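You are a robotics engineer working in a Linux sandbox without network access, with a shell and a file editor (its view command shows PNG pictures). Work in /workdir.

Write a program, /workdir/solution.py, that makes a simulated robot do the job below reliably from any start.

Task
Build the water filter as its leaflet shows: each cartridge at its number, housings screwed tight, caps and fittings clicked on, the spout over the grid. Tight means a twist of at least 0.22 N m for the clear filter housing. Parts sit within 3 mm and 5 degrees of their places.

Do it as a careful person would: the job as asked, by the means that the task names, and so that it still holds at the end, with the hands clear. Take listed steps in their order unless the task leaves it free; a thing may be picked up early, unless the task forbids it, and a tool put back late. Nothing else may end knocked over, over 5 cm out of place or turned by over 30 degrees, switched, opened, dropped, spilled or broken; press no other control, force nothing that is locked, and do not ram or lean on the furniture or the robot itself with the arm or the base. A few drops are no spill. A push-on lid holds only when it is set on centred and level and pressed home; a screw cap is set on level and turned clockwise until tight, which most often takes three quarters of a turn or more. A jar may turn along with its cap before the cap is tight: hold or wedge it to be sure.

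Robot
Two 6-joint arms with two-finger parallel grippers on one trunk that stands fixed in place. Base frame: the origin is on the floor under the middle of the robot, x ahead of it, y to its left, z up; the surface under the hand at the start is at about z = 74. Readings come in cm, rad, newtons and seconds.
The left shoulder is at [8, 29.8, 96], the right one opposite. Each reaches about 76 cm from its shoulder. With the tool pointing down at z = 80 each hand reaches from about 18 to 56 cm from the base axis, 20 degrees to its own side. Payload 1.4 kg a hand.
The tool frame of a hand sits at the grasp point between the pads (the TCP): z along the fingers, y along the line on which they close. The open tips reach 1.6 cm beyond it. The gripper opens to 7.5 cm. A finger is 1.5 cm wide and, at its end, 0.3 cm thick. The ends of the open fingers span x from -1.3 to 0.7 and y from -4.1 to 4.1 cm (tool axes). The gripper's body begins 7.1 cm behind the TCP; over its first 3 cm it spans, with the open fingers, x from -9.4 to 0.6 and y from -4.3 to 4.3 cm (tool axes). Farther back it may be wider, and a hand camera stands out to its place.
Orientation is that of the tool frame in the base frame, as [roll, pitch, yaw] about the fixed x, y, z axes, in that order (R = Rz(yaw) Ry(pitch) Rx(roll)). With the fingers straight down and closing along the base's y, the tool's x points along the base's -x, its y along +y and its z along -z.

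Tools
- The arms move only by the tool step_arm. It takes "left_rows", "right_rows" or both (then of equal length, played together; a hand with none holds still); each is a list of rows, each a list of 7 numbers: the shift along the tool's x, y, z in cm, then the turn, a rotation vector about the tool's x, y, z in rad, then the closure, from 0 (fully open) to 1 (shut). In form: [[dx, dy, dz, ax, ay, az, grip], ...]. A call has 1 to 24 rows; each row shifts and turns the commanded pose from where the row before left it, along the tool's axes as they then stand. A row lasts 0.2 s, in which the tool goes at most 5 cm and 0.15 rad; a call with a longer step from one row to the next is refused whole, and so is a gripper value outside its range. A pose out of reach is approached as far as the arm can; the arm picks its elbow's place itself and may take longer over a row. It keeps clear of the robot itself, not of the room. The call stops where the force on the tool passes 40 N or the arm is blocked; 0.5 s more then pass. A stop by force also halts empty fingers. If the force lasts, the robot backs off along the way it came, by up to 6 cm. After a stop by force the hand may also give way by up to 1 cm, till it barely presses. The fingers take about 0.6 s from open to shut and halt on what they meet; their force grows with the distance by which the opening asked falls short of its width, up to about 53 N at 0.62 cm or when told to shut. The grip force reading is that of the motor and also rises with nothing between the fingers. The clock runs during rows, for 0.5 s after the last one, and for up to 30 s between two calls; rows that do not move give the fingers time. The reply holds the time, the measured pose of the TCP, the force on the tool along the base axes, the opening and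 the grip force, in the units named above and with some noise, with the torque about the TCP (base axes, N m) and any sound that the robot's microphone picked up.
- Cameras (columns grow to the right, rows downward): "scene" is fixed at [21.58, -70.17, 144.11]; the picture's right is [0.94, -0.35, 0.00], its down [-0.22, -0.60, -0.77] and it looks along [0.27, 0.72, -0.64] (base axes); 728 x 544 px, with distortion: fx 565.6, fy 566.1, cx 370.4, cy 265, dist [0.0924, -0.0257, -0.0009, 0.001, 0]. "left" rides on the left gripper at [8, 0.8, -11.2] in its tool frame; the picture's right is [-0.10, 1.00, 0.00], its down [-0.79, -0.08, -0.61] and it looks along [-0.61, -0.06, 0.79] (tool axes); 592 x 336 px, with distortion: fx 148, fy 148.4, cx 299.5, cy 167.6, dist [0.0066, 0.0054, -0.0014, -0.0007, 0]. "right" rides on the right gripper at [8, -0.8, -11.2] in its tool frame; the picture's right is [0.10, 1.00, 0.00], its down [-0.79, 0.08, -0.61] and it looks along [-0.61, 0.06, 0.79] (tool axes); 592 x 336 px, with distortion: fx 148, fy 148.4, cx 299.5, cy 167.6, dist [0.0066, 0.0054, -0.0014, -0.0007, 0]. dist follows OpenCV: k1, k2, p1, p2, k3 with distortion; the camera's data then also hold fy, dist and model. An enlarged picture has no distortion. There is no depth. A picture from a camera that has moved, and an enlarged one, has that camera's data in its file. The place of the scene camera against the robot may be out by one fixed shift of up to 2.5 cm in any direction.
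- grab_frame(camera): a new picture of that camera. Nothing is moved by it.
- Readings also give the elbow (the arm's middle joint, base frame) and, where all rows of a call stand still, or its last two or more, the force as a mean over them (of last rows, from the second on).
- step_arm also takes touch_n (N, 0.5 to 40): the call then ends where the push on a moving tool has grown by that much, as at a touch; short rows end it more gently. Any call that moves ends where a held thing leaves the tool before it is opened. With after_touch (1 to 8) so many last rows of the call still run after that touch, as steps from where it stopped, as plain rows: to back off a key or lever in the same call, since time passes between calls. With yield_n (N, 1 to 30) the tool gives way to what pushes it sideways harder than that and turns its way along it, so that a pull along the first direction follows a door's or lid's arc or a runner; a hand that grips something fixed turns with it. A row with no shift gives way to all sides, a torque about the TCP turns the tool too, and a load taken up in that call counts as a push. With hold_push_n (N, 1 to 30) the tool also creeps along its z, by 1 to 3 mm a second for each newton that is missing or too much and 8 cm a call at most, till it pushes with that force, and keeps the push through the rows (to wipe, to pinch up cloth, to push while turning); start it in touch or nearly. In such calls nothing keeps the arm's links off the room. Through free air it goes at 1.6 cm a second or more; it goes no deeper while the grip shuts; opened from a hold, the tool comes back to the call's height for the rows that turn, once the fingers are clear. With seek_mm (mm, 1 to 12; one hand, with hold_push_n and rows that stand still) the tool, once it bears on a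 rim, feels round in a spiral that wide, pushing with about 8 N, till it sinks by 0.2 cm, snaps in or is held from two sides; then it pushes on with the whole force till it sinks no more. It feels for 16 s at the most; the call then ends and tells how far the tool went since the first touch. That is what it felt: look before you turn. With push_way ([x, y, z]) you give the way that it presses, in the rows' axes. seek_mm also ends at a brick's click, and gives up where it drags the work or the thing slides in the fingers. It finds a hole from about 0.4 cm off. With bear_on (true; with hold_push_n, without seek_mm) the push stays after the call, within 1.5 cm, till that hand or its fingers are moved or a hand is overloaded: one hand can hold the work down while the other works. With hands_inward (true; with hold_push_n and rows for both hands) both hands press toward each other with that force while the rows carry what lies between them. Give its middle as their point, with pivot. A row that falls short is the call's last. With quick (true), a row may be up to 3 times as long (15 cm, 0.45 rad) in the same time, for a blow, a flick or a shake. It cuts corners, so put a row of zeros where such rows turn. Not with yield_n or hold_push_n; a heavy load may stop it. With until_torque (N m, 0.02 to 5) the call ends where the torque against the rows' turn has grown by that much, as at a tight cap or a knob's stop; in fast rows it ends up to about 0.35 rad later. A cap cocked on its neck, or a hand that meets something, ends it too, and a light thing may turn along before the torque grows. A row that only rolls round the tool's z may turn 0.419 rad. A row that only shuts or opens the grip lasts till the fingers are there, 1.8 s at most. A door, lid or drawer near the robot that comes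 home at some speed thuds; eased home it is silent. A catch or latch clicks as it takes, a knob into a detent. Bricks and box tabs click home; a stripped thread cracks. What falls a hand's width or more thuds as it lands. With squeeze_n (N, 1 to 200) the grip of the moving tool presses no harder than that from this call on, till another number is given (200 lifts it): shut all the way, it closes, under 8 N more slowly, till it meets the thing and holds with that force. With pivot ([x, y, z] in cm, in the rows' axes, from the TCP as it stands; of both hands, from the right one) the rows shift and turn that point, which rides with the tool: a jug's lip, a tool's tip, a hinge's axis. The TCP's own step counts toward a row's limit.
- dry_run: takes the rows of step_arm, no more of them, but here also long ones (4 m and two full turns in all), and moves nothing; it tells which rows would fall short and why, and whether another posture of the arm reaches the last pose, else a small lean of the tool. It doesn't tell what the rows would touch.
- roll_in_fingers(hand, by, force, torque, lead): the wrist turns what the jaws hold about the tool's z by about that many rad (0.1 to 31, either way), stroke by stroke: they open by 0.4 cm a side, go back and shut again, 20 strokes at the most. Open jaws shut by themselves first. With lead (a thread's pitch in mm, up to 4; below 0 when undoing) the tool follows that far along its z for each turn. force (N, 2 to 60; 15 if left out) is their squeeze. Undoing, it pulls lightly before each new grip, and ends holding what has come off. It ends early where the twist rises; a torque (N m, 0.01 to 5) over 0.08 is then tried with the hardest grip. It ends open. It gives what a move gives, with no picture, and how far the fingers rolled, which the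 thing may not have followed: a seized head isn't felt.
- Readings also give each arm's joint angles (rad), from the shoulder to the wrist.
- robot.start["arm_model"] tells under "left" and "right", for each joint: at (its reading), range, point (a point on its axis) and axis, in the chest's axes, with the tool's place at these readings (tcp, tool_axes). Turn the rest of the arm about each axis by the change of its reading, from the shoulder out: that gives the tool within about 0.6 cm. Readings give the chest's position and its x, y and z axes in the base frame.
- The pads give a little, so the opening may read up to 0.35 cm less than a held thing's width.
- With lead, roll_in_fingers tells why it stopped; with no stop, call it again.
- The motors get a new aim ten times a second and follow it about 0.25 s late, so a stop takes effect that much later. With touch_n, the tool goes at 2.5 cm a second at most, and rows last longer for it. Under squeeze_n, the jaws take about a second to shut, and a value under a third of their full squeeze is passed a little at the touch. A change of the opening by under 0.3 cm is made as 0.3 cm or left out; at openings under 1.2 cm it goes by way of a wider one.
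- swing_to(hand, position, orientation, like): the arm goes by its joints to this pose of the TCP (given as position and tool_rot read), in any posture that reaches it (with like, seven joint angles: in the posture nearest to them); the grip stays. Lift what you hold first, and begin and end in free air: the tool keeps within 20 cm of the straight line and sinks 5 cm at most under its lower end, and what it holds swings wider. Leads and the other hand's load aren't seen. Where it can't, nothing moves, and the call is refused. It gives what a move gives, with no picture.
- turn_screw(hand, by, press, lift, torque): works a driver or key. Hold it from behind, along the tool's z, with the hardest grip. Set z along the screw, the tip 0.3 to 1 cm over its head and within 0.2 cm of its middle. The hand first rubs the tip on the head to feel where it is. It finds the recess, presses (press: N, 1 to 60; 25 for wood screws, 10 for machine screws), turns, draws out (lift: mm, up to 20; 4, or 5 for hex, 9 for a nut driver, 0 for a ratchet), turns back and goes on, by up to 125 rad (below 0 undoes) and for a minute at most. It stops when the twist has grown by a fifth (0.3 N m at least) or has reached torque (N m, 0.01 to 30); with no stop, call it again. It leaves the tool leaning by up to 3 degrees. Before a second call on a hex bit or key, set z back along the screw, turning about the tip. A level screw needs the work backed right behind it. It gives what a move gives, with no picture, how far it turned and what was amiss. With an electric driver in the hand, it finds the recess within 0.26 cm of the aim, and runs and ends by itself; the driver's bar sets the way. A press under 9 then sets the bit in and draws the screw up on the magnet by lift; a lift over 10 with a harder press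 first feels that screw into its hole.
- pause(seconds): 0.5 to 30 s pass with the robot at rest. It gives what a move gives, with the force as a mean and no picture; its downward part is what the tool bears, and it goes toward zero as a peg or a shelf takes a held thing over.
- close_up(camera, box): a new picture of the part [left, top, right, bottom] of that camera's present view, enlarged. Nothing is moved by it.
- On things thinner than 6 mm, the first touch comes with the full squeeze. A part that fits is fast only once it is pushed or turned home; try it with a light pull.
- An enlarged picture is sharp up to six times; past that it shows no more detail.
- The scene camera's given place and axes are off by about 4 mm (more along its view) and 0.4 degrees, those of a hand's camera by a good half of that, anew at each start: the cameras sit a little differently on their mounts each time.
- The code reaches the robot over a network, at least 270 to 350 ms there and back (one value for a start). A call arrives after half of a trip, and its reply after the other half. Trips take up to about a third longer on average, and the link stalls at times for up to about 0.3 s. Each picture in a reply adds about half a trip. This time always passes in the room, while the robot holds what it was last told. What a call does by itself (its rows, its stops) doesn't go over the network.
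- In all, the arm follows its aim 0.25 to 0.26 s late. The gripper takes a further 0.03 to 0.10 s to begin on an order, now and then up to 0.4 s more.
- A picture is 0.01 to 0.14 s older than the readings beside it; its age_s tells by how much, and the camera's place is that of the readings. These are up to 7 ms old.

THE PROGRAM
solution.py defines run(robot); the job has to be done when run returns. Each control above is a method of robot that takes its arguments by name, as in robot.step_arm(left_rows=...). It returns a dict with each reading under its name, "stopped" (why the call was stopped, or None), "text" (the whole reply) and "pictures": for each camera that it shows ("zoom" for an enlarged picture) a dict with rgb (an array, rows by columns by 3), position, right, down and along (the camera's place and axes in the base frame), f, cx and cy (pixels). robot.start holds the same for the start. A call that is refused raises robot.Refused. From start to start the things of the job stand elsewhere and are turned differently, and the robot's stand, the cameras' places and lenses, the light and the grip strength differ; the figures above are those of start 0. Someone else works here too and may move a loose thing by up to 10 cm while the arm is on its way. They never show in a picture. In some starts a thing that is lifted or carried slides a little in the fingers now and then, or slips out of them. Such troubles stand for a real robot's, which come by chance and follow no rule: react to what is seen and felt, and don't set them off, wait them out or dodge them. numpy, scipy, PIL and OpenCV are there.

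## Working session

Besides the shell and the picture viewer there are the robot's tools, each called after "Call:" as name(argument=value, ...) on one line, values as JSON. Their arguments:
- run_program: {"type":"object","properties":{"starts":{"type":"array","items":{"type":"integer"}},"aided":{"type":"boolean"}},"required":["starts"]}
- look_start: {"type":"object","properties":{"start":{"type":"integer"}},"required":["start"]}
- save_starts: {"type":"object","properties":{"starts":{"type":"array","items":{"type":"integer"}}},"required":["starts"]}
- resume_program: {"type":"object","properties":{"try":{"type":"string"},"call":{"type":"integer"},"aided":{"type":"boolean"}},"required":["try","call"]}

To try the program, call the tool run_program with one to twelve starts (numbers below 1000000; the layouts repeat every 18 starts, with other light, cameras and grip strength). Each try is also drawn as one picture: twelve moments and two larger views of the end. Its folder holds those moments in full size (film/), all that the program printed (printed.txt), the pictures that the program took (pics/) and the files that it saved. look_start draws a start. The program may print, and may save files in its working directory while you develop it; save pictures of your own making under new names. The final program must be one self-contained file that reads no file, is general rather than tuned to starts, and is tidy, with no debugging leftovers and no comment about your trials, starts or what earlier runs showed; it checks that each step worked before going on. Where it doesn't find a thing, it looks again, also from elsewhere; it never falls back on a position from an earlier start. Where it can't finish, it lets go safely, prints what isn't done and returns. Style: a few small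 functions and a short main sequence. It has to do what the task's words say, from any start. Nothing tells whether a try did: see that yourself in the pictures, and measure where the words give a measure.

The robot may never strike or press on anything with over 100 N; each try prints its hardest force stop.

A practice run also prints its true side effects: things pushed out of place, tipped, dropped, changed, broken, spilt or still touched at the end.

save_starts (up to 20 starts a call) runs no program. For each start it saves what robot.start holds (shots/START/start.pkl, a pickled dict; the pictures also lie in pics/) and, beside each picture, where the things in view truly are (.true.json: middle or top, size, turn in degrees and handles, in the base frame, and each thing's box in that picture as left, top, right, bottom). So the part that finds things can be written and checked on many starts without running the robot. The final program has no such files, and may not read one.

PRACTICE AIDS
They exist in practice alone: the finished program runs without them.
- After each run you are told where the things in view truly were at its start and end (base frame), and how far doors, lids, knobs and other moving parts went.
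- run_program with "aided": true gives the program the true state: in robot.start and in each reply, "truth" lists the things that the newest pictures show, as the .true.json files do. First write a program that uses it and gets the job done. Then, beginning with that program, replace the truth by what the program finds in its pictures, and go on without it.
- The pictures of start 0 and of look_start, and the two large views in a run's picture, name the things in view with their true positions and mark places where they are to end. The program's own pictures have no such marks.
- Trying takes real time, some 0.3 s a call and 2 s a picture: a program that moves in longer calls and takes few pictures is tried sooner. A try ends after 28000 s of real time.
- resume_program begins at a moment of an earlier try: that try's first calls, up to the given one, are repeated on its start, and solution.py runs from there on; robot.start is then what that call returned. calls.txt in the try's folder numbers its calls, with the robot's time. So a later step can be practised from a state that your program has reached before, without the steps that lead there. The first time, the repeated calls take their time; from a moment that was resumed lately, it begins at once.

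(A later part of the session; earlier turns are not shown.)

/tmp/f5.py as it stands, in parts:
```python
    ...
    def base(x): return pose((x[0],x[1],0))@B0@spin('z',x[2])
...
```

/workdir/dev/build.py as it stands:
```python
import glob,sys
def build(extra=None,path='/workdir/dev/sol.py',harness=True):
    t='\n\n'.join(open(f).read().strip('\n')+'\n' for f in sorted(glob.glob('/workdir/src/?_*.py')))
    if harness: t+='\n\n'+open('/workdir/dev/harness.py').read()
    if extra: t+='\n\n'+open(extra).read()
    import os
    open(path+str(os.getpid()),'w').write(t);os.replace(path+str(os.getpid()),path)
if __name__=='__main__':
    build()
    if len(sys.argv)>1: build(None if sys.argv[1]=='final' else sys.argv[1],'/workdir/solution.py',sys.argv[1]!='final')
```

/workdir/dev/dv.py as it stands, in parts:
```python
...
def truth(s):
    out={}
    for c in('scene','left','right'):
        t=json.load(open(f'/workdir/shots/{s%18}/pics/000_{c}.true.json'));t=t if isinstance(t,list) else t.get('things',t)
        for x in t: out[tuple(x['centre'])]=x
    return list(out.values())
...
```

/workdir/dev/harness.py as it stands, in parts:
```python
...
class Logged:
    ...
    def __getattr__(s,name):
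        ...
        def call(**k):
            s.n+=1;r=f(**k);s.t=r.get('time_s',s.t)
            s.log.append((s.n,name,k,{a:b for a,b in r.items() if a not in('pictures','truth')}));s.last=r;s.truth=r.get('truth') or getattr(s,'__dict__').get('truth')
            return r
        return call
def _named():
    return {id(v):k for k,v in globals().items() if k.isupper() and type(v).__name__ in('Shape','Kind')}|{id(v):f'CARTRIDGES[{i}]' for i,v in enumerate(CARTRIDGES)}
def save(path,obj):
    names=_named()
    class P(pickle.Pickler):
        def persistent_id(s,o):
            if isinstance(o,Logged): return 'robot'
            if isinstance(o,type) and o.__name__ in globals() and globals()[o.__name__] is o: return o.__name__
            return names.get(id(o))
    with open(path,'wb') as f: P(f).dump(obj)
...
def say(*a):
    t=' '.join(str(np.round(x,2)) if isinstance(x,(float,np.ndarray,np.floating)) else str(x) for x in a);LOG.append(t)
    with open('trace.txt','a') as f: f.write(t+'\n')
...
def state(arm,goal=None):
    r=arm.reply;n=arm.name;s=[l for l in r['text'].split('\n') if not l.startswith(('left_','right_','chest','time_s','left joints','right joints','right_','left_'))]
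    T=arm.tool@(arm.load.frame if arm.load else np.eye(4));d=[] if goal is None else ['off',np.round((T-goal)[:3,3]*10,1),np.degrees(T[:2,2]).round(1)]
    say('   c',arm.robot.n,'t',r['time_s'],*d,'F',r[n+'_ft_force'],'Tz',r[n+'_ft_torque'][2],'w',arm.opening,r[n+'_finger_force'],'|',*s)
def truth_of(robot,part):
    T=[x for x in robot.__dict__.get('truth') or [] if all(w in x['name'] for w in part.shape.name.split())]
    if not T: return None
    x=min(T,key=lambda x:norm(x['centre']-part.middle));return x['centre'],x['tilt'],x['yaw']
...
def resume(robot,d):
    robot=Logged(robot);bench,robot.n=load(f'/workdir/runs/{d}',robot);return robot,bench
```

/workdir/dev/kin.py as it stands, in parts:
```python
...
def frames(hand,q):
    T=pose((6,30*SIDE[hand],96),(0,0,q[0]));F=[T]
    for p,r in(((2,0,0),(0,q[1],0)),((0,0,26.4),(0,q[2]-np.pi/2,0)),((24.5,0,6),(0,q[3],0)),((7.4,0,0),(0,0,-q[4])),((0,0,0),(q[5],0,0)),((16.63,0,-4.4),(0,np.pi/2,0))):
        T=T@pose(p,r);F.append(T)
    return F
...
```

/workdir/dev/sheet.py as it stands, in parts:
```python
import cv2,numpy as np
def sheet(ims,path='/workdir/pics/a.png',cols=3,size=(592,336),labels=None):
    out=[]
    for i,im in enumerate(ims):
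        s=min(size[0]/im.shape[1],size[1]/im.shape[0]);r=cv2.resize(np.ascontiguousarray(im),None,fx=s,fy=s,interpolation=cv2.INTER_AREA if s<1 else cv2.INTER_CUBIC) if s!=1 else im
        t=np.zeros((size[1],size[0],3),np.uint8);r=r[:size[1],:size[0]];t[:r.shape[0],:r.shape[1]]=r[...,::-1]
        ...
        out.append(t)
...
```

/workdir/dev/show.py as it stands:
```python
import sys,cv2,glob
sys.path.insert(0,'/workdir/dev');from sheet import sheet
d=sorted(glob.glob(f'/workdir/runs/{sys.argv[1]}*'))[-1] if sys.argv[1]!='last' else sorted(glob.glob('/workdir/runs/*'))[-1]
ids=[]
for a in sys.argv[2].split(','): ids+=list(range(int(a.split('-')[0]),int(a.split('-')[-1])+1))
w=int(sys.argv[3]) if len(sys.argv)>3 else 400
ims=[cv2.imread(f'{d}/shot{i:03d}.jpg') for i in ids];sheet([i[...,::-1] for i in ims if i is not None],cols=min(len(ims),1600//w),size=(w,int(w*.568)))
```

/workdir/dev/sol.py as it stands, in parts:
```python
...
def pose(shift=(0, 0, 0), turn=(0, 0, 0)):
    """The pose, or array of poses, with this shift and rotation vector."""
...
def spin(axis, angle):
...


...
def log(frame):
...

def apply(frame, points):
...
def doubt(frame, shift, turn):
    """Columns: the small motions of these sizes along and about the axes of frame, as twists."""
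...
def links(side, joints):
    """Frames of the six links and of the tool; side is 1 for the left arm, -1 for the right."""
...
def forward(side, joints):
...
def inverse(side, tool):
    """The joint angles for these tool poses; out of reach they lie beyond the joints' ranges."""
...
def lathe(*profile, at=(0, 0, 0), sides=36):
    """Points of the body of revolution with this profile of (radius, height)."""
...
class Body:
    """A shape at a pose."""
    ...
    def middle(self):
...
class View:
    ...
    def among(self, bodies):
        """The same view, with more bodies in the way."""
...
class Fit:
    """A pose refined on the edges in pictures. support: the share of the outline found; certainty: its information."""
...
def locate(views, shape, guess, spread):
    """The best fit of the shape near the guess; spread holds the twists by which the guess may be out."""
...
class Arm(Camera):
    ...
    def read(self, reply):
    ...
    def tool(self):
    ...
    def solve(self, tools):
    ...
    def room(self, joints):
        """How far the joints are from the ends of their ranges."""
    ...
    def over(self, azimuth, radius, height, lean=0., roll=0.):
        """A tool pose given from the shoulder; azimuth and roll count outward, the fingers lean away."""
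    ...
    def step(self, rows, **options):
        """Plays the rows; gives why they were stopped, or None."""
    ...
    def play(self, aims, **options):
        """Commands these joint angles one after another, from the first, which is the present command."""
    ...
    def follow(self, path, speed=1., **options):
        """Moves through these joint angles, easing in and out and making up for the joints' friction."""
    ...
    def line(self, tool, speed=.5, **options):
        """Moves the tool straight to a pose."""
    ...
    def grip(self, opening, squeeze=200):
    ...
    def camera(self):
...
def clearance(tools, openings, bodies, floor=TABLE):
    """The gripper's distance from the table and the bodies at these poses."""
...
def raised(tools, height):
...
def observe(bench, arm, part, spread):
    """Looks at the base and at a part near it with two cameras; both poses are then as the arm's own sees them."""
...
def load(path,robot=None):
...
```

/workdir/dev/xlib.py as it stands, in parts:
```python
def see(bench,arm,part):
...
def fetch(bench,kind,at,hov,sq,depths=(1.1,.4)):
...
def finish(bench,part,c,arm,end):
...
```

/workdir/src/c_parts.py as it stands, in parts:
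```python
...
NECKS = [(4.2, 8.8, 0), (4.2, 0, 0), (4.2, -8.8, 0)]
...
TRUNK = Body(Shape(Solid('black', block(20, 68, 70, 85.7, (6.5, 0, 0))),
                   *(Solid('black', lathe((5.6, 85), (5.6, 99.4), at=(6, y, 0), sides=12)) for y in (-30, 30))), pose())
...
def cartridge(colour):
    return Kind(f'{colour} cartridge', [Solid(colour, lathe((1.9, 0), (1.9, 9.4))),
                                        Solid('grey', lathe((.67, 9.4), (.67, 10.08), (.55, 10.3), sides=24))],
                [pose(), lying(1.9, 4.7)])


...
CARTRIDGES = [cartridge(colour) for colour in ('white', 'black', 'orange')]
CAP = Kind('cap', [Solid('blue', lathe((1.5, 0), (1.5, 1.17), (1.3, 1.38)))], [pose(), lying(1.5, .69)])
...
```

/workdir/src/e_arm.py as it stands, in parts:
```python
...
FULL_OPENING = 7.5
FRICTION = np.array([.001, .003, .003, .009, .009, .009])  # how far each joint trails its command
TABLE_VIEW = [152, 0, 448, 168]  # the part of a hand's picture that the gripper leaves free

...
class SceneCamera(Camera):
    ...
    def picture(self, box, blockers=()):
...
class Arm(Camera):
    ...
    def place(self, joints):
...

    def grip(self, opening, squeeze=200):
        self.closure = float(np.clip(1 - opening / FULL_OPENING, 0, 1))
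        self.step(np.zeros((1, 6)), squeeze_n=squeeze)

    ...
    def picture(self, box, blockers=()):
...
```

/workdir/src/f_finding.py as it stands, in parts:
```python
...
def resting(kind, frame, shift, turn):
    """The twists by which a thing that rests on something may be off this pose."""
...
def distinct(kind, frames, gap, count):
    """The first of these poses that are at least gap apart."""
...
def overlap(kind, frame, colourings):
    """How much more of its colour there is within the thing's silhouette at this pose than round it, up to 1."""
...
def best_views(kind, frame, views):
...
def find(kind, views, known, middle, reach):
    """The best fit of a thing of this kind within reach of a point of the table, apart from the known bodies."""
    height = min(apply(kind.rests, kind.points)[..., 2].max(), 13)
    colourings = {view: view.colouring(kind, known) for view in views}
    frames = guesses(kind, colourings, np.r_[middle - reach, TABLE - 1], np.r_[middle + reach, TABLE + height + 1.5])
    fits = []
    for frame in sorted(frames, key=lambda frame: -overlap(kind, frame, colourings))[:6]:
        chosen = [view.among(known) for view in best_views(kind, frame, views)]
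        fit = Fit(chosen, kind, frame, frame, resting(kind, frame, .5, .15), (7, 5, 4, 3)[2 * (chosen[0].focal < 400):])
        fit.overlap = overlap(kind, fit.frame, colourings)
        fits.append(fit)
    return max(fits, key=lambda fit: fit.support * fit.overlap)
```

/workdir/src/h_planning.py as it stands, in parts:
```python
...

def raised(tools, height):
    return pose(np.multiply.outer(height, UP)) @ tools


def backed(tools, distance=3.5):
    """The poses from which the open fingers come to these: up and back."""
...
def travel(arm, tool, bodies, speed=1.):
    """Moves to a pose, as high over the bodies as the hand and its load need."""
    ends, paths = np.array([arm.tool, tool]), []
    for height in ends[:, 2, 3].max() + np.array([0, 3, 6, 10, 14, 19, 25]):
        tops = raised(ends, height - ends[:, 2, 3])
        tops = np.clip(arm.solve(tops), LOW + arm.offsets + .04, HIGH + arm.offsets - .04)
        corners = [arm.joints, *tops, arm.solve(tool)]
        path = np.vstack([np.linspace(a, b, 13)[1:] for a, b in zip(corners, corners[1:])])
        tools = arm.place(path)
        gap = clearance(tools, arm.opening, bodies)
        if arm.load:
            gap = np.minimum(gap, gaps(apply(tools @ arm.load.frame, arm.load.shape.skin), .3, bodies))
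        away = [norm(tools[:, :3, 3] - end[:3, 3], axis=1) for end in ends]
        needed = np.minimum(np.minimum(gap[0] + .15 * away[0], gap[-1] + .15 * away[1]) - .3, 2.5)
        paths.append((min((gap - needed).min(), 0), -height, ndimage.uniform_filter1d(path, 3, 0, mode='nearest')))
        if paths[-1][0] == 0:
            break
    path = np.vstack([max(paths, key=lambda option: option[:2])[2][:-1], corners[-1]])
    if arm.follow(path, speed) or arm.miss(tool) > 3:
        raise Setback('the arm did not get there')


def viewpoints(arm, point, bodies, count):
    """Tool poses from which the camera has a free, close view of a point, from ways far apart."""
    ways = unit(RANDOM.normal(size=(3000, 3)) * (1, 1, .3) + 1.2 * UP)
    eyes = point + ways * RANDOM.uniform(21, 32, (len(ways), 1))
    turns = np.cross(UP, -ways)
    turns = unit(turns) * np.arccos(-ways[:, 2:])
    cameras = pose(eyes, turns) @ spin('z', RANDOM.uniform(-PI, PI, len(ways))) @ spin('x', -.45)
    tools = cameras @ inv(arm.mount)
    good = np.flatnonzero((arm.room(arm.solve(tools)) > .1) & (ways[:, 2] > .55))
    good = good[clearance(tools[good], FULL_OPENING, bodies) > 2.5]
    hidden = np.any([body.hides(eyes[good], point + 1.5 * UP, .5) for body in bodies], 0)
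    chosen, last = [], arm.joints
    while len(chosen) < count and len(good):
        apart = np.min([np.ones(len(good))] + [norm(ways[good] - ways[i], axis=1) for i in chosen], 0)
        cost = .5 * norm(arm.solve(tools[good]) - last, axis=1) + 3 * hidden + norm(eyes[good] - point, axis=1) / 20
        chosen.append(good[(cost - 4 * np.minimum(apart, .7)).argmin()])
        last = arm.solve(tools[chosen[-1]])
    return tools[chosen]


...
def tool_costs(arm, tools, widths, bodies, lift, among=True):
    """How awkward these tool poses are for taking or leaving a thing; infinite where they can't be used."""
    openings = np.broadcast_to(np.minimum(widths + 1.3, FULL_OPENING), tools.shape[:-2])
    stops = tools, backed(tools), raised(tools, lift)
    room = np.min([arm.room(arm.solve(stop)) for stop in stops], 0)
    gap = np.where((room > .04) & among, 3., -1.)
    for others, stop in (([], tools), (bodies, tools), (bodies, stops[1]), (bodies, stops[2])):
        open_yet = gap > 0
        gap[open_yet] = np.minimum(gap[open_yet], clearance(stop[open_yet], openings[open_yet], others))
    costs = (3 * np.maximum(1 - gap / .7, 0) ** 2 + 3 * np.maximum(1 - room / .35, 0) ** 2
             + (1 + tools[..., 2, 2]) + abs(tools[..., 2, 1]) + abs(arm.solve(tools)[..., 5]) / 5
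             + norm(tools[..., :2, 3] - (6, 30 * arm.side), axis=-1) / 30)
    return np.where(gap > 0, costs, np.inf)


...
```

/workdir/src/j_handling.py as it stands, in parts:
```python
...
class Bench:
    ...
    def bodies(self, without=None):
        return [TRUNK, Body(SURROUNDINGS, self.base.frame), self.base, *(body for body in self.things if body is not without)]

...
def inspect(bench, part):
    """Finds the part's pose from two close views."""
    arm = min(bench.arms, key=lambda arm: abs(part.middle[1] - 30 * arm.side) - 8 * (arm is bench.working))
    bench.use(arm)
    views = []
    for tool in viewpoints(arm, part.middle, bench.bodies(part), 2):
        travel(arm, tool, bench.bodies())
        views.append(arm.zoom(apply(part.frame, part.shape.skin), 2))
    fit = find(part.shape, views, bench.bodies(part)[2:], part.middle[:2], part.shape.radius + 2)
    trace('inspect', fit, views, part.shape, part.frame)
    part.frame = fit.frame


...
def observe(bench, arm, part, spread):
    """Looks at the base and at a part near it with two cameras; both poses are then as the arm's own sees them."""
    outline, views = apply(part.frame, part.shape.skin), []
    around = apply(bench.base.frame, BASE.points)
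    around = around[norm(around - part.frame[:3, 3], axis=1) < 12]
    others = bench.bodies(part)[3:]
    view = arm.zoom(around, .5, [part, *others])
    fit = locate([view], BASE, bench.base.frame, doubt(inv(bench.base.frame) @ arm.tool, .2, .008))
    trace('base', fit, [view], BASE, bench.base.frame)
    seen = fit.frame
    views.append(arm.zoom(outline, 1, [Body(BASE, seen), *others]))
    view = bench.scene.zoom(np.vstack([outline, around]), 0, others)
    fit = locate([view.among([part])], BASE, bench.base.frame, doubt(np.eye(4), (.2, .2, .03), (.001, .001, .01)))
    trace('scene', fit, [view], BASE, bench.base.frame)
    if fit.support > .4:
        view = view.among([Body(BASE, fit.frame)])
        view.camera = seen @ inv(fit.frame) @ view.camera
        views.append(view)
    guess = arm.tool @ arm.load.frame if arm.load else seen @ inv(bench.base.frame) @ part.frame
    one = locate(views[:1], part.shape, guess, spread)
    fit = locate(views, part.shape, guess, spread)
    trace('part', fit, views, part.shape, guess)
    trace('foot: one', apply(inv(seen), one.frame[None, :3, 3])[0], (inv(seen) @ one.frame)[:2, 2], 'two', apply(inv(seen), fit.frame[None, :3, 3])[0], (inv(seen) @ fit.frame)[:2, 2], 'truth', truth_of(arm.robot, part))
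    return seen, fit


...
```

```bash
cd /workdir/dev; python show.py 020 0,1,2,5,6,21,22,25,26,27,28,35,38,41,42,45,46,47,48,49 400; grep -E 'hover|  at' ../runs/020_start17/trace.txt
```

```text
  hover #2 cap sup 0.23 n 15 d [-0.4  4.6 -1.2] mm tilt 0.7
  at [ 0.09 -0.04 -0.16  0.   -0.    0.  ] None
  hover #28 cap sup 0.86 n 41 d [0.9 5.9 1.1] mm tilt 0.6
  at [-0.44 -0.19 -0.35  0.   -0.01 -0.  ] None
  hover #49 cap sup 0.93 n 43 d [-0.9  6.4  6.6] mm tilt 0.1
  at [-0.6   0.03 -4.05 -0.01 -0.03 -0.  ] None
  hover #76 housing sup 0.56 n 305 d [-1.9 -1.6  1.9] mm tilt 0.4
  at [ 0.12 -0.04 -0.09  0.    0.    0.  ] None
```

View /workdir/pics/a.png

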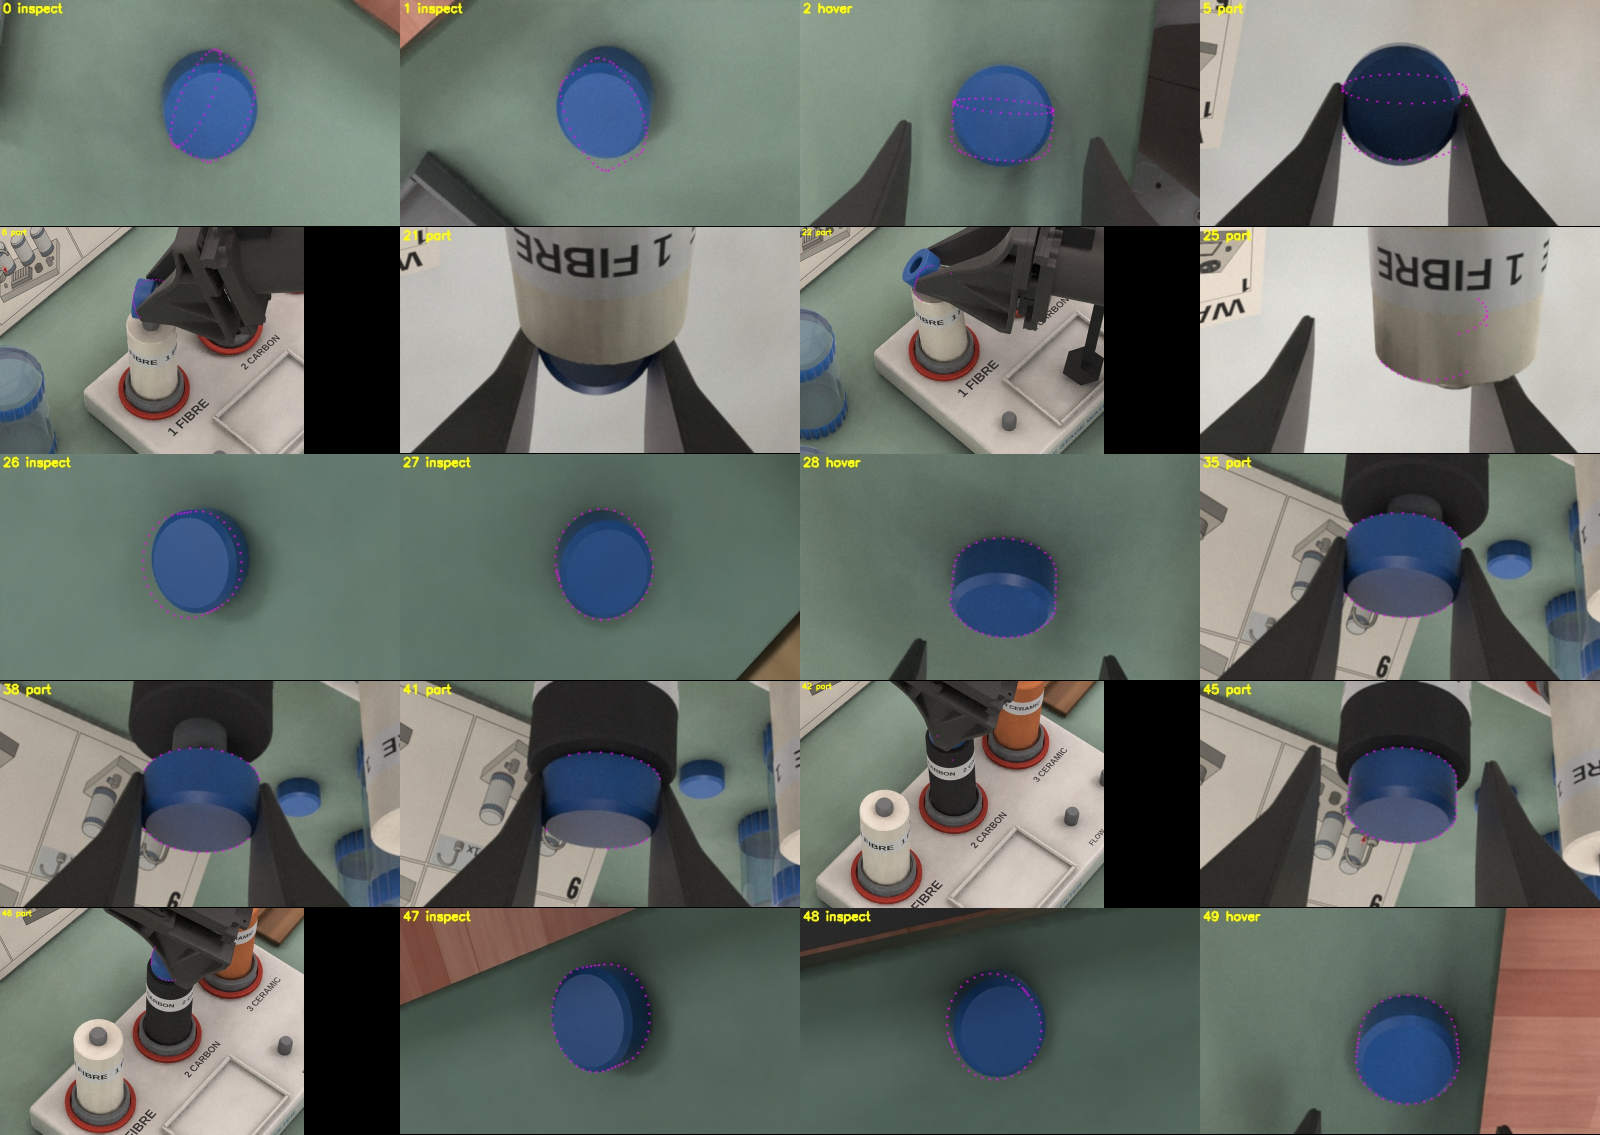

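```bash
cd /workdir/runs/020_start17; grep -E '^(43[2-7]|45[3-8])' calls.txt | cut -c1-420; ls pics | head -3; cat printed.txt | tail -3
```

```text
432 727.7 s close_up
433 746.9 s step_arm
434 749.0 s step_arm
435 751.1 s step_arm
436 753.2 s step_arm
437 753.6 s close_up
453 795.0 s step_arm
454 795.3 s close_up
455 796.7 s step_arm
456 797.8 s step_arm
457 798.9 s step_arm
458 800.4 s step_arm
402_zoom.json
402_zoom.png
405_zoom.json
```

```bash
cd /workdir/dev; cat > /tmp/s6.py <<'E'
exec(open('/workdir/dev/dv.py').read())
tag,vs,shape,guess,fr=load('/workdir/runs/020_start17/fit049.pkl')
bench,n=load('/workdir/runs/020_start17/state444.pkl');arm=bench.arms[1]
T=vs[0].camera@inv(arm.mount);print(log(T),arm.solve(T)-arm.offsets,arm.offsets,arm.shift,fr[:3,3])
R=forward(-1,arm.solve(T)-arm.offsets);print(log(R),R[:3,:3])
for h in (0,-2,-4): print(clearance(raised(T,h)[None],4.5,[TRUNK]),clearance(raised(R,h)[None],4.5,[TRUNK]),arm.room(arm.solve(raised(T,h))))
print([f[:3,3] for f in links(-1,arm.solve(T)-arm.offsets)])
E
python /tmp/s6.py
```

```text
[21.739 11.36  80.443 -2.048  2.244  0.192] [ 1.241  0.83   1.364  0.816 -0.024 -0.279] [-0.028 -0.01   0.003 -0.006 -0.043  0.017] [0.287 0.125 0.144] [21.692 11.506 74.522]
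[20.964 11.204 79.972 -2.092  2.198  0.125] [[-0.048 -0.999  0.019]
 [-0.99   0.05   0.131]
 [-0.132 -0.013 -0.991]]
[0.565] [-0.461] 0.7197949825697937
[0.527] [-0.461] 0.7782570051707584
[0.527] [-0.569] 0.8338676992425683
[array([  6., -30.,  96.]), array([  6.648, -28.108,  96.   ]), array([ 12.963,  -9.67 , 113.809]), array([ 20.542,  12.46 , 104.373]), array([20.856, 13.375, 97.036]), array([20.856, 13.375, 97.036]), array([20.964, 11.204, 79.972])]
```

```bash
cd /workdir; python - <<'E'
p='/workdir/dev/harness.py';t=open(p).read()
t=t.replace("""s.last=r;""","""s.last=r;note_call(s.n,name,k,r);""")
t=t.replace("def _named():","""def note_call(n,name,k,r):
    if name=='close_up': return
    h='left' if 'left_rows' in k else 'right';rows=k.get(h+'_rows',[])
    s=[l for l in r['text'].split('\\n') if not l.startswith(('left_','right_','chest','time_s','left joints','right joints'))]
    with open('calls.log','a') as f: f.write(f"{n} {r.get('time_s')} {name} {h} rows {len(rows)} {({a:b for a,b in k.items() if 'rows' not in a and a!='push_way'})} p {r.get(h+'_position')} F {r.get(h+'_ft_force')} w {r.get(h+'_gripper_width')} {r.get('stopped')} | {' '.join(s)}\\n")
def _named():""");open(p,'w').write(t)
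E
cd dev; cat xlib.py > x9.py; cat >> x9.py <<'E'
def run(robot):
    robot,bench=resume(robot,'020_start17/state444.pkl');arm=bench.arms[1];part=bench.done[-1];D=[]
    b,f=observe(bench,arm,part,doubt(np.eye(4),.25,.04));cap=f.frame;say('cap',log(inv(b)@cap))
    def rec():
        r=arm.reply;D.append((arm.aim,arm.angles,r['right_ft_force'],r['right_ft_torque'],r['right_position']));state(arm);say(((arm.aim-arm.angles)*1000).round(),truth_of(robot,part))
    arm.grip(0);T=arm.tool.copy();top=apply(cap,[(0,0,1.38)])[0];T[:3,3]=top-T[:3,:3]@(.3,0,1.5)
    arm.line(raised(T,2.5));arm.line(raised(T,.6));rec()
    for k in range(9):
        T0=forward(-1,arm.aim);s=arm.play(np.array([arm.aim,inverse(-1,raised(T0,-.2)),inverse(-1,raised(T0,-.4)),inverse(-1,raised(T0,-.4))]));rec()
        if s or arm.reply['right_ft_force'][2]>31: break
    arm.aim=arm.angles;arm.step([np.r_[-3*forward(-1,arm.angles)[2,:3]*-1,0,0,0]]);rec()
    arm.line(raised(T,6));arm.grip(7);b,f=observe(bench,arm,part,doubt(np.eye(4),.25,.04));say('cap',log(inv(b)@f.frame))
    arm.grip(0);arm.line(raised(T,10))
    for az,lean,roll,side in((-.3,.5,0,0),(-.3,.2,1.2,.4),(-.3,.2,-1,-.45)):
        T=arm.over(az,30,90,lean,roll);T[:3,3]=(33,-20,90);T=pose(T[:3,3])@spin('x',side)@pose(-T[:3,3])@T
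        arm.follow([arm.solve(T)]);arm.line(raised(T,-13.5));arm.line(raised(T,-15.2),touch_n=8);rec()
        for k in range(6):
            T0=forward(-1,arm.aim);s=arm.play(np.array([arm.aim,inverse(-1,raised(T0,-.3)),inverse(-1,raised(T0,-.6)),inverse(-1,raised(T0,-.6))]));rec()
            if s or arm.reply['right_ft_force'][2]>25: break
        arm.step([np.r_[4*forward(-1,arm.angles)[2,:3],0,0,0]]);arm.aim=arm.angles;arm.line(T)
    save('push.pkl',D)
E
python build.py x9.py
```

```text
(no output)
```

Call:
resume_program(try="020_start17", call=444, aided=true)

```text
start 17: the program ran to its end; ended at 839 s after 42 calls; force stops 0; side effects: none; picture: runs/021_start17/film.png
truly, at the start (base frame, cm): red seal ring middle [51.3, -27.7, 76.0], turned -84.0 degrees; white filter cartridge middle [30.6, 12.8, 79.1], turned 62.0 degrees; red seal ring middle [52.3, -36.0, 76.0], turned -84.0 degrees; black filter cartridge middle [47.6, 29.2, 79.1], turned -127.0 degrees; red seal ring middle [53.2, -44.4, 76.0], turned -84.0 degrees; orange filter cartridge middle [45.0, 11.4, 79.1], turned -93.0 degrees; grey drip dish middle [24.6, -13.5, 74.8], turned -80.0 degrees; steel drip grid middle [35.1, -46.0, 75.1], turned -180.0 degrees; blue end cap middle [23.0, -2.9, 74.7], turned 43.0 degrees; clear filter housing middle [53.2, 10.8, 79.8], turned -97.0 degrees; blue end cap middle [21.1, 10.8, 74.7], turned 50.0 degrees; clear filter housing middle [62.7, 18.9, 79.8], turned -98.0 degrees; blue end cap middle [25.9, 25.3, 74.7], turned 37.0 degrees; clear filter housing middle [44.0, 18.8, 79.8], turned -67.0 degrees; curved spout middle [34.1, -38.9, 75.8], turned -113.0 degrees; black flow knob middle [26.6, -26.0, 75.2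], turned 154.0 degrees
truly, at the end (base frame, cm): red seal ring middle [46.9, -17.2, 77.6], turned 16.0 degrees; white filter cartridge middle [45.7, 0.4, 82.5], turned 76.0 degrees; red seal ring middle [46.4, -8.5, 77.6], turned -86.0 degrees; black filter cartridge middle [46.3, -8.5, 82.5], turned -178.0 degrees; red seal ring middle [45.8, 0.3, 77.6], turned 91.0 degrees; orange filter cartridge middle [47.0, -17.2, 82.5], turned -133.0 degrees; grey drip dish middle [24.6, -13.5, 74.8], turned -80.0 degrees; steel drip grid middle [35.1, -46.0, 75.1], turned -180.0 degrees; blue end cap middle [60.7, 9.0, 74.7], turned -130.0 degrees; clear filter housing middle [53.2, 10.8, 79.8], turned -97.0 degrees; blue end cap middle [21.1, 10.8, 74.7], turned 50.0 degrees; clear filter housing middle [62.7, 18.9, 79.8], turned -98.0 degrees; blue end cap middle [46.3, -8.4, 87.7], turned -10.0 degrees; clear filter housing middle [44.0, 18.8, 79.8], turned -67.0 degrees; curved spout middle [34.1, -38.9, 75.8], turned -113.0 degrees; black flow knob middle [26.6, -26.0, 75.2], turned 154.0 degrees
```

```bash
cd /workdir/runs/021_start17; grep -v -E '^  (scene|base|hover|at|foot)' trace.txt | cut -c1-150 | head -28; grep -v '| *$' calls.log | cut -c1-250| head; cat > /tmp/k1.py <<'E'
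exec(open('/workdir/dev/dv.py').read())
D=load('/workdir/runs/021_start17/push.pkl');X=[];Y=[]
for aim,q,F,M,p in D:
    T=forward(-1,q);J=np.array([np.r_[(forward(-1,q+1e-5*e)[:3,3]-T[:3,3])/100,log(pose(turn=Rotation.from_matrix(forward(-1,q+1e-5*e)[:3,:3]@T[:3,:3].T).as_rotvec()))[3:]]/1e-5 for e in np.eye(6)])
    if norm(aim-q)>0: X.append(aim-q);Y.append(-J@np.r_[F,M])
X,Y=np.array(X),np.array(Y)
for j in range(6):
    k=np.polyfit(X[:,j],Y[:,j],1);print(j,k,(Y[:,j]-np.polyval(k,X[:,j])).std(),np.ptp(Y[:,j]))
print(np.c_[X*1000,Y][::2].round(2))
E
python /tmp/k1.py
```

```text
  part #2 cap sup 0.87 n 42 d [-2.2 -0.4  1.7] mm tilt 1.3
cap [ 3.98 -0.03  9.63 -0.   -0.01  0.55]
   c 450 t 769.3 F [0.3, 0.3, 1.5] Tz 0.01 w 0.0 44.8 |
[ -3.  -1. -16. -12.  -7.   8.] ([46.3, -8.4, 87.7], 0, -9.0)
   c 451 t 770.8 F [1.3, 0.0, 5.6] Tz 0.04 w 0.0 44.8 |
[ -1.  -5.  -5. -10.  -6.   9.] ([46.4, -8.3, 87.7], 1, -9.0)
   c 452 t 772.2 F [-0.5, -0.1, 11.3] Tz 0.04 w 0.0 44.9 |
[-1. -2.  1. -3. -8.  7.] ([46.8, -8.2, 87.8], 3, -9.0)
   c 453 t 773.7 F [-1.6, -1.0, 15.5] Tz 0.08 w 0.0 45.0 |
[-2.  4.  2. -5. -9.  9.] ([46.8, -8.2, 87.8], 3, -9.0)
   c 454 t 775.2 F [-3.8, -1.5, 19.1] Tz 0.03 w 0.0 44.9 |
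[ 1. 13.  1. -3. -9.  8.] ([46.9, -8.2, 87.8], 4, -9.0)
   c 455 t 776.7 F [-5.3, -2.8, 25.3] Tz 0.04 w 0.0 44.8 |
[-1. 17.  6. -9. -9.  8.] ([46.9, -8.1, 87.8], 4, -9.0)
   c 456 t 778.1 F [-6.5, -3.3, 25.9] Tz 0.02 w 0.0 44.5 |
[ -1.  18.   6. -11. -10.   7.] ([47.0, -8.1, 87.8], 4, -9.0)
   c 457 t 779.6 F [-7.4, -4.5, 28.1] Tz 0.04 w 0.0 45.3 |
[ -2.  22.   5. -17. -12.   6.] ([47.0, -8.1, 87.8], 4, -9.0)
   c 458 t 781.1 F [-9.2, -5.1, 35.1] Tz 0.02 w 0.0 44.6 |
[ -0.  26.  12. -28. -11.   7.] ([47.0, -8.1, 87.8], 5, -9.0)
   c 459 t 782.2 F [-3.5, -2.2, -1.3] Tz 0.0 w 0.0 45.2 |
[  2.  -2.  55. -68.   1.   3.] ([46.2, -8.4, 87.7], 0, -10.0)
  part #5 cap sup 0.96 n 46 d [-1.7  2.5 -0.9] mm tilt 1.8
cap [4.03 0.25 9.38 0.   0.01 0.54]
   c 469 t 799.2 F [-3.2, -0.5, 11.4] Tz -0.01 w 0.0 45.4 | stopped in row 3 (right hand): the force on the tool changed by as much as was asked; the 
[0. 0. 0. 0. 0. 0.] ([46.3, -8.4, 87.7], 0, -10.0)
   c 470 t 800.6 F [-11.9, -3.1, 35.0] Tz -0.03 w 0.0 45.3 |
[  2.  15.   1. -25.   1.   3.] ([46.3, -8.4, 87.7], 0, -10.0)
469 799.2 step_arm right rows 3 {'touch_n': 8} p [32.96, -19.95, 75.65] F [-3.2, -0.5, 11.4] w 0.0 stopped in row 3 (right hand): the force on the tool changed by as much as was asked; the commanded pose now lies on the row's line, as far along as th
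475 813.3 step_arm right rows 3 {'touch_n': 8} p [32.64, -19.9, 75.56] F [1.0, -1.3, 2.7] w 0.0 stopped in row 3 (right hand): the force on the tool changed by as much as was asked; the commanded pose now lies on the row's line, as far along as the t
482 831.5 step_arm right rows 3 {'touch_n': 8} p [32.76, -20.1, 75.86] F [0.1, 2.6, 2.4] w 0.0 stopped in row 3 (right hand): the force on the tool changed by as much as was asked; the commanded pose now lies on the row's line, as far along as the to
0 [54.413 -0.058] 0.2982701613235552 1.1913195707758484
1 [354.547   2.807] 2.227572304719758 15.484533184595302
2 [-40.823   3.584] 2.498542545884229 9.372579300742379
3 [25.799  0.444] 0.23602178534828921 1.6526459622929006
4 [13.047 -0.017] 0.1324547181079874 0.6408107729510983
5 [ 9.19  -0.022] 0.05537321535036745 0.2547983371841931
[[ -3.29  -1.33 -15.52 -12.25  -6.83   7.82  -0.07   0.66   0.57   0.18   0.03   0.  ]
 [ -1.49  -1.65   1.14  -2.51  -8.47   6.95  -0.11   4.91   3.35   0.59   0.01   0.03]
 [  0.59  12.97   0.98  -2.86  -9.21   7.53  -0.25   8.15   4.8    0.34  -0.01   0.03]
 [ -0.87  18.18   6.47 -10.53 -10.25   7.04  -0.1   10.93   5.95   0.06  -0.14   0.05]
 [ -0.5   25.79  12.1  -27.77 -10.76   6.59   0.05  14.67   7.77  -0.09  -0.24   0.06]
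 [  2.21  14.59   0.62 -25.05   0.95   2.6   -0.32   6.58   0.72  -0.39  -0.    -0.04]
 [ -1.21  14.8    1.46 -17.94  -3.07  -0.56  -0.68   4.7    2.3   -0.52  -0.22   0.1 ]]
```

```bash
cd /workdir/dev; python show.py 021 2,3,5,6 800; python - <<'E'
exec(open('/workdir/dev/dv.py').read())
for x in truth(0):
    if any(k in x['name'] for k in('cap','white','housing','knob','spout','dish','grid')): print(x)
E
```

```text
{'name': 'white filter cartridge', 'centre': [43.6, 26.3, 79.1], 'size': [3.8, 3.7, 10.3], 'yaw': 63.0, 'tilt': 0, 'foot_top_z': [74.0, 84.3], 'box': [368, 156, 396, 186]}
{'name': 'grey drip dish', 'centre': [32.1, 7.4, 74.8], 'size': [8.5, 5.5, 1.6], 'yaw': -131.0, 'tilt': 0, 'foot_top_z': [74.0, 75.6], 'box': [307, 97, 345, 138]}
{'name': 'steel drip grid', 'centre': [32.3, -30.7, 75.1], 'size': [7.7, 4.7, 2.3], 'yaw': -113.0, 'tilt': 0, 'foot_top_z': [74.0, 76.3], 'box': [123, 75, 180, 119]}
{'name': 'blue end cap', 'centre': [32.1, 27.7, 74.7], 'size': [3.0, 2.9, 1.4], 'yaw': -169.0, 'tilt': 0, 'foot_top_z': [74.0, 75.4], 'box': [392, 121, 407, 133]}
{'name': 'clear filter housing', 'centre': [55.0, 21.2, 76.9], 'size': [5.8, 5.8, 11.6], 'yaw': 89.0, 'tilt': 90, 'foot_top_z': [74.0, 79.8], 'box': [332, 172, 368, 197]}
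{'name': 'blue end cap', 'centre': [27.1, 19.1, 74.7], 'size': [3.0, 2.9, 1.4], 'yaw': 35.0, 'tilt': 0, 'foot_top_z': [74.0, 75.4], 'box': [371, 97, 387, 112]}
{'name': 'clear filter housing', 'centre': [56.0, 30.4, 79.8], 'size': [5.8, 5.8, 11.6], 'yaw': -76.0, 'tilt': 0, 'foot_top_z': [74.0, 85.6], 'box': [367, 181, 388, 202]}
{'name': 'blue end cap', 'centre': [40.2, 37.8, 74.7], 'size': [3.0, 2.9, 1.4], 'yaw': -174.0, 'tilt': 0, 'foot_top_z': [74.0, 75.4], 'box': [409, 150, 422, 160]}
{'name': 'clear filter housing', 'centre': [56.5, 38.3, 79.8], 'size': [5.8, 5.8, 11.6], 'yaw': -90.0, 'tilt': 0, 'foot_top_z': [74.0, 85.6], 'box': [380, 184, 414, 219]}
{'name': 'curved spout', 'centre': [49.6, -23.6, 76.1], 'size': [9.2, 3.3, 13.1], 'yaw': -57.0, 'tilt': 94, 'foot_top_z': [73.8, 78.4], 'box': [185, 148, 232, 176]}
{'name': 'black flow knob', 'centre': [35.2, -1.8, 75.2], 'size': [3.0, 2.9, 2.4], 'yaw': -105.0, 'tilt': 0, 'foot_top_z': [74.0, 76.4], 'box': [282, 120, 295, 134]}[ WARN:0@0.014] global loadsave.cpp:275 findDecoder imread_('/workdir/runs/021_start17/shot006.jpg'): can't open/read file: check file path/integrity
```

View /workdir/pics/a.png

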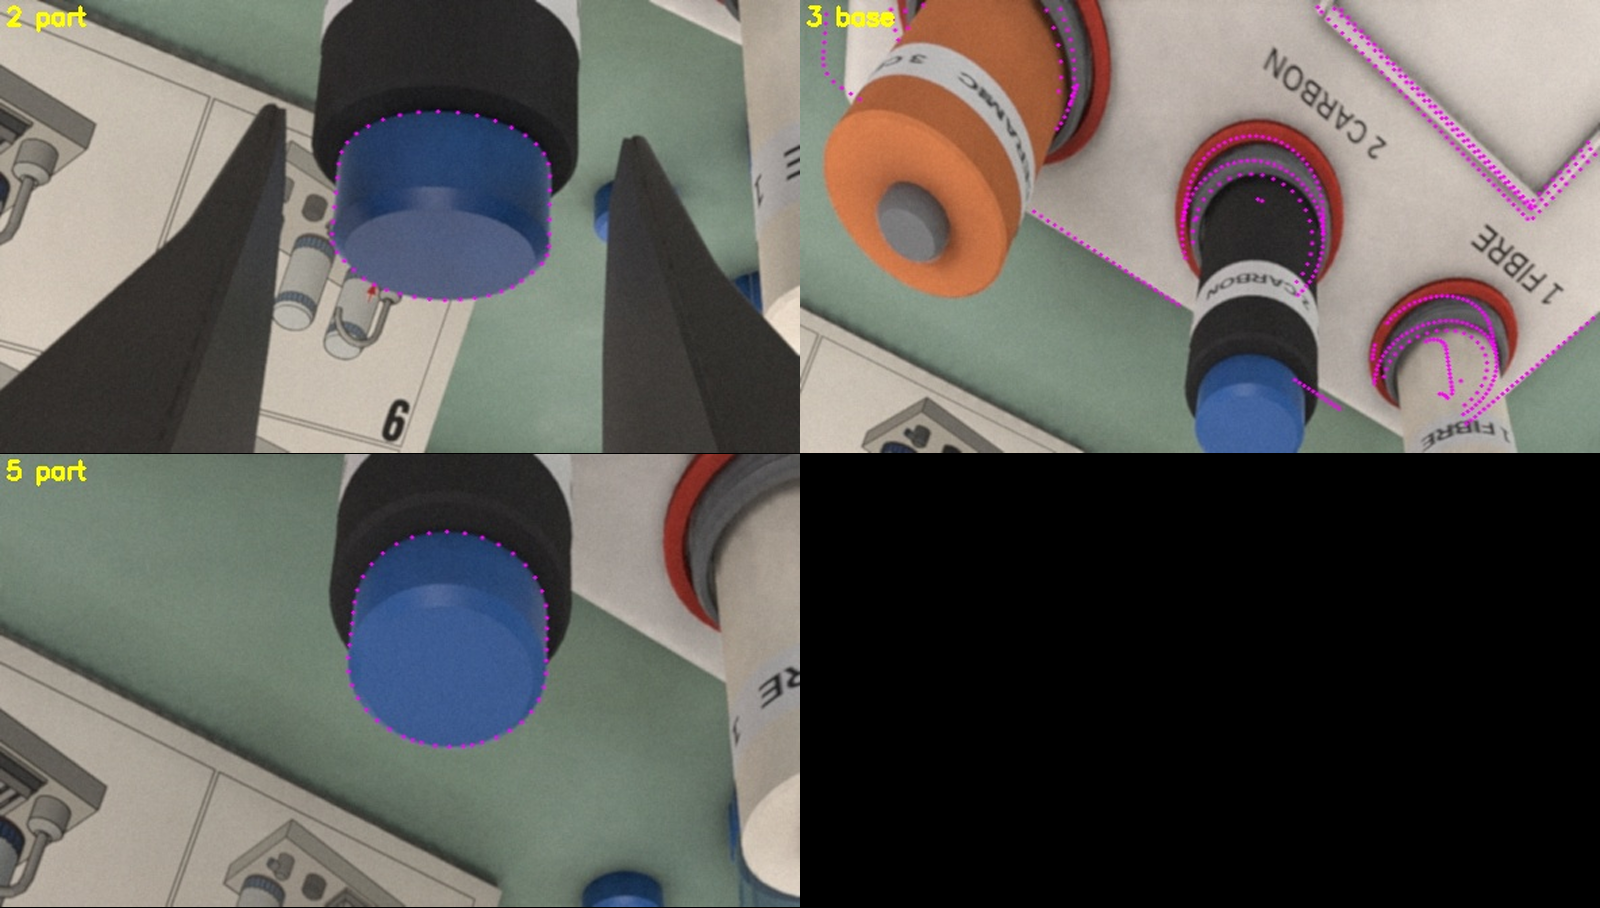

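```bash
cd /workdir; python - <<'E'
def sub(p,a,b):
    p='/workdir/src/'+p;t=open(p).read();assert a in t,(p,a);open(p,'w').write(t.replace(a,b))
sub('c_parts.py',"lathe((1.9, 0), (1.9, 9.4))","lathe((1.9, 0), (1.9, 9.38), (1.7, 9.6))")
sub('c_parts.py',"lathe((.67, 9.4), (.67, 10.08)","lathe((.67, 9.6), (.67, 10.08)")
sub('j_handling.py',"return [TRUNK, Body(SURR","return [Body(SURR")
sub('j_handling.py',"bench.bodies(part)[2:]","bench.bodies(part)[1:]")
sub('j_handling.py',"bench.bodies(part)[3:]","bench.bodies(part)[2:]")
sub('h_planning.py',"""def raised(tools""","""def freedom(arm, tools, openings, bodies):
    \"\"\"The clearance, counting the trunk too, which the arm keeps off by its own readings.\"\"\"
    read = forward(arm.side, arm.solve(tools) - arm.offsets)
    return np.minimum(clearance(tools, openings, bodies), clearance(read, openings, [TRUNK], -np.inf))


def raised(tools""")
sub('h_planning.py',"gap = clearance(tools, arm.opening, bodies)","gap = freedom(arm, tools, arm.opening, bodies)")
sub('h_planning.py',"good[clearance(tools[good], FULL_OPENING, bodies) > 2.5]","good[freedom(arm, tools[good], FULL_OPENING, bodies) > 2.5]")
sub('h_planning.py',"""    for others, stop in (([], tools), (bodies, tools), (bodies, stops[1]), (bodies, stops[2])):
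        open_yet = gap > 0
        gap[open_yet] = np.minimum(gap[open_yet], clearance(stop[open_yet], openings[open_yet], others))
""","""    gap[gap > 0] = clearance(tools[gap > 0], openings[gap > 0], [])
    for stop in stops:
        open_yet = gap > 0
        if open_yet.any():
            gap[open_yet] = np.minimum(gap[open_yet], freedom(arm, stop[open_yet], openings[open_yet], bodies))
""")
sub('f_finding.py',"""    fits = []
    for frame in sorted(frames, key=lambda frame: -overlap(kind, frame, colourings))[:6]:
        chosen = [view.among(known) for view in best_views(kind, frame, views)]
        fit = Fit(chosen, kind, frame, frame, resting(kind, frame, .5, .15), (7, 5, 4, 3)[2 * (chosen[0].focal < 400):])
        fit.overlap = overlap(kind, fit.frame, colourings)
        fits.append(fit)
    return max(fits, key=lambda fit: fit.support * fit.overlap)""","""    frames = sorted(frames, key=lambda frame: -overlap(kind, frame, colourings))
    upright = [frame for frame in frames if frame[2, 2] > .9]
    fits = []
    for frame in distinct(kind, frames[:4] + upright[:2] + frames[4:], .1, 6):
        chosen = [view.among(known) for view in best_views(kind, frame, views)]
        if len(views) > 2:
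            fit = Fit(chosen, kind, frame, frame, resting(kind, frame, .5, .15), (4, 3))
        else:
            each = [locate([view], kind, frame, resting(kind, frame, .35, .1)) for view in chosen]
            fit = max(each, key=lambda fit: fit.found * fit.support)
            fit.support = np.mean([fit.support for fit in each])
        fit.overlap = overlap(kind, fit.frame, colourings)
        fits.append(fit)
    return max(fits, key=lambda fit: fit.support * fit.overlap)""")
sub('e_arm.py',"""    def grip(self""","""    def strain(self, point, force):
        \"\"\"How far beyond its joints' angles the arm is to be commanded to push down at a point of the tool.\"\"\"
        lowering = apply(self.tool, [point])[0, 2] - apply(self.place(self.joints + 1e-3 * np.eye(6)), [point])[:, 0, 2]
        return 10 * force * lowering / STIFFNESS

    def push(self, point, force):
        \"\"\"Pushes straight down at a point of the tool, which touches the work.\"\"\"
        start, strain = self.aim, self.strain(point, force)
        return self.play(start + np.outer([0, .15, .3, .5, .7, .85, 1, 1], strain))

    def grip(self""")
sub('e_arm.py',"TABLE_VIEW =","STIFFNESS = np.array([300, 450, 290, 25, 13, 9])  # N m per rad\nTABLE_VIEW =")
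E
cd dev; cat xlib.py > x9.py; cat >> x9.py <<'E'
def run(robot):
    robot,bench=resume(robot,'020_start17/state444.pkl');arm=bench.arms[1];part=bench.done[-1];D=[]
    def rec(tag=''):
        r=arm.reply;n=arm.name;D.append((arm.side,arm.aim,arm.angles,r[n+'_ft_force'],r[n+'_ft_torque']));state(arm)
        say(tag,((arm.aim-arm.angles)*1000).round(),[(x['centre'],x['tilt']) for x in robot.truth if norm(x['centre'][:2]-part.middle[:2])<2 and 'ring' not in x['name']],'click' in r['text'])
    b,f=observe(bench,arm,part,doubt(np.eye(4),.25,.04));cap=f.frame;bench.base.frame=b;part.frame=cap
    T=arm.tool.copy();T[:3,3]=apply(cap,[(0,0,.9)])[0]-T[:3,:3]@(0,0,1.1)
    arm.line(T);arm.grip(0,20);arm.line(raised(arm.tool,1.5));arm.picture(TABLE_VIEW);rec('pulled');arm.line(T,touch_n=6);arm.grip(5);arm.line(backed(arm.tool,6));arm.picture(TABLE_VIEW);rec('left')
    bench.done=[x for x in bench.done]
    for x in bench.things:
        if x.shape is CARTRIDGES[2] or x.shape is CARTRIDGES[0] or x.shape is CARTRIDGES[1]: x.frame=b@pose(NECKS[CARTRIDGES.index(x.shape)])
    part,c,arm,end=fetch(bench,CAP,(*NECKS[2][:2],9.6),1.05,200)
    arm.line(raised(arm.tool,-1.15),.3);rec('down');see(bench,arm,part);rec('seen')
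    point=arm.load.frame[:3,3];base=arm.aim
    for F in(5,10,15,20,25,30):
        s=arm.play(np.linspace(arm.aim,base+arm.strain(point,F),4));arm.picture(TABLE_VIEW);rec(F)
        if s or arm.reply[arm.name+'_ft_force'][2]>32: break
    arm.play(np.linspace(arm.aim,base,8));rec('eased');see(bench,arm,part)
    arm.line(raised(arm.tool,1.5));arm.picture(TABLE_VIEW);rec('pulled');arm.line(raised(arm.tool,-1.5),.3)
    save('push.pkl',D);finish(bench,part,c,arm,end)
E
python build.py x9.py
```

```text
(no output)
```

Call:
resume_program(try="020_start17", call=444, aided=true)

```text
start 17: the program ran to its end; ended at 882 s after 75 calls; force stops 0; side effects: none; picture: runs/022_start17/film.png
truly, at the start (base frame, cm): red seal ring middle [51.3, -27.7, 76.0], turned -84.0 degrees; white filter cartridge middle [30.6, 12.8, 79.1], turned 62.0 degrees; red seal ring middle [52.3, -36.0, 76.0], turned -84.0 degrees; black filter cartridge middle [47.6, 29.2, 79.1], turned -127.0 degrees; red seal ring middle [53.2, -44.4, 76.0], turned -84.0 degrees; orange filter cartridge middle [45.0, 11.4, 79.1], turned -93.0 degrees; grey drip dish middle [24.6, -13.5, 74.8], turned -80.0 degrees; steel drip grid middle [35.1, -46.0, 75.1], turned -180.0 degrees; blue end cap middle [23.0, -2.9, 74.7], turned 43.0 degrees; clear filter housing middle [53.2, 10.8, 79.8], turned -97.0 degrees; blue end cap middle [21.1, 10.8, 74.7], turned 50.0 degrees; clear filter housing middle [62.7, 18.9, 79.8], turned -98.0 degrees; blue end cap middle [25.9, 25.3, 74.7], turned 37.0 degrees; clear filter housing middle [44.0, 18.8, 79.8], turned -67.0 degrees; curved spout middle [34.1, -38.9, 75.8], turned -113.0 degrees; black flow knob middle [26.6,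 -26.0, 75.2], turned 154.0 degrees
truly, at the end (base frame, cm): red seal ring middle [46.9, -17.2, 77.6], turned 16.0 degrees; white filter cartridge middle [45.7, 0.4, 82.5], turned 75.0 degrees; red seal ring middle [46.4, -8.5, 77.6], turned -86.0 degrees; black filter cartridge middle [46.2, -8.5, 82.5], turned -176.0 degrees; red seal ring middle [45.7, 0.3, 77.6], turned 91.0 degrees; orange filter cartridge middle [47.0, -17.2, 82.5], turned -133.0 degrees; grey drip dish middle [24.6, -13.5, 74.8], turned -80.0 degrees; steel drip grid middle [35.1, -46.0, 75.1], turned -180.0 degrees; blue end cap middle [60.7, 9.0, 74.7], turned -130.0 degrees; clear filter housing middle [53.2, 10.8, 79.8], turned -97.0 degrees; blue end cap middle [46.6, -16.3, 88.1], turned -87.0 degrees; clear filter housing middle [62.7, 18.9, 79.8], turned -98.0 degrees; blue end cap middle [46.3, -8.4, 87.7], turned -8.0 degrees; clear filter housing middle [44.0, 18.8, 79.8], turned -67.0 degrees; curved spout middle [34.1, -38.9, 75.8], turned -113.0 degrees; black flow knob middle [26.6, -26.0, 75.2], turned 154.0 degrees
```

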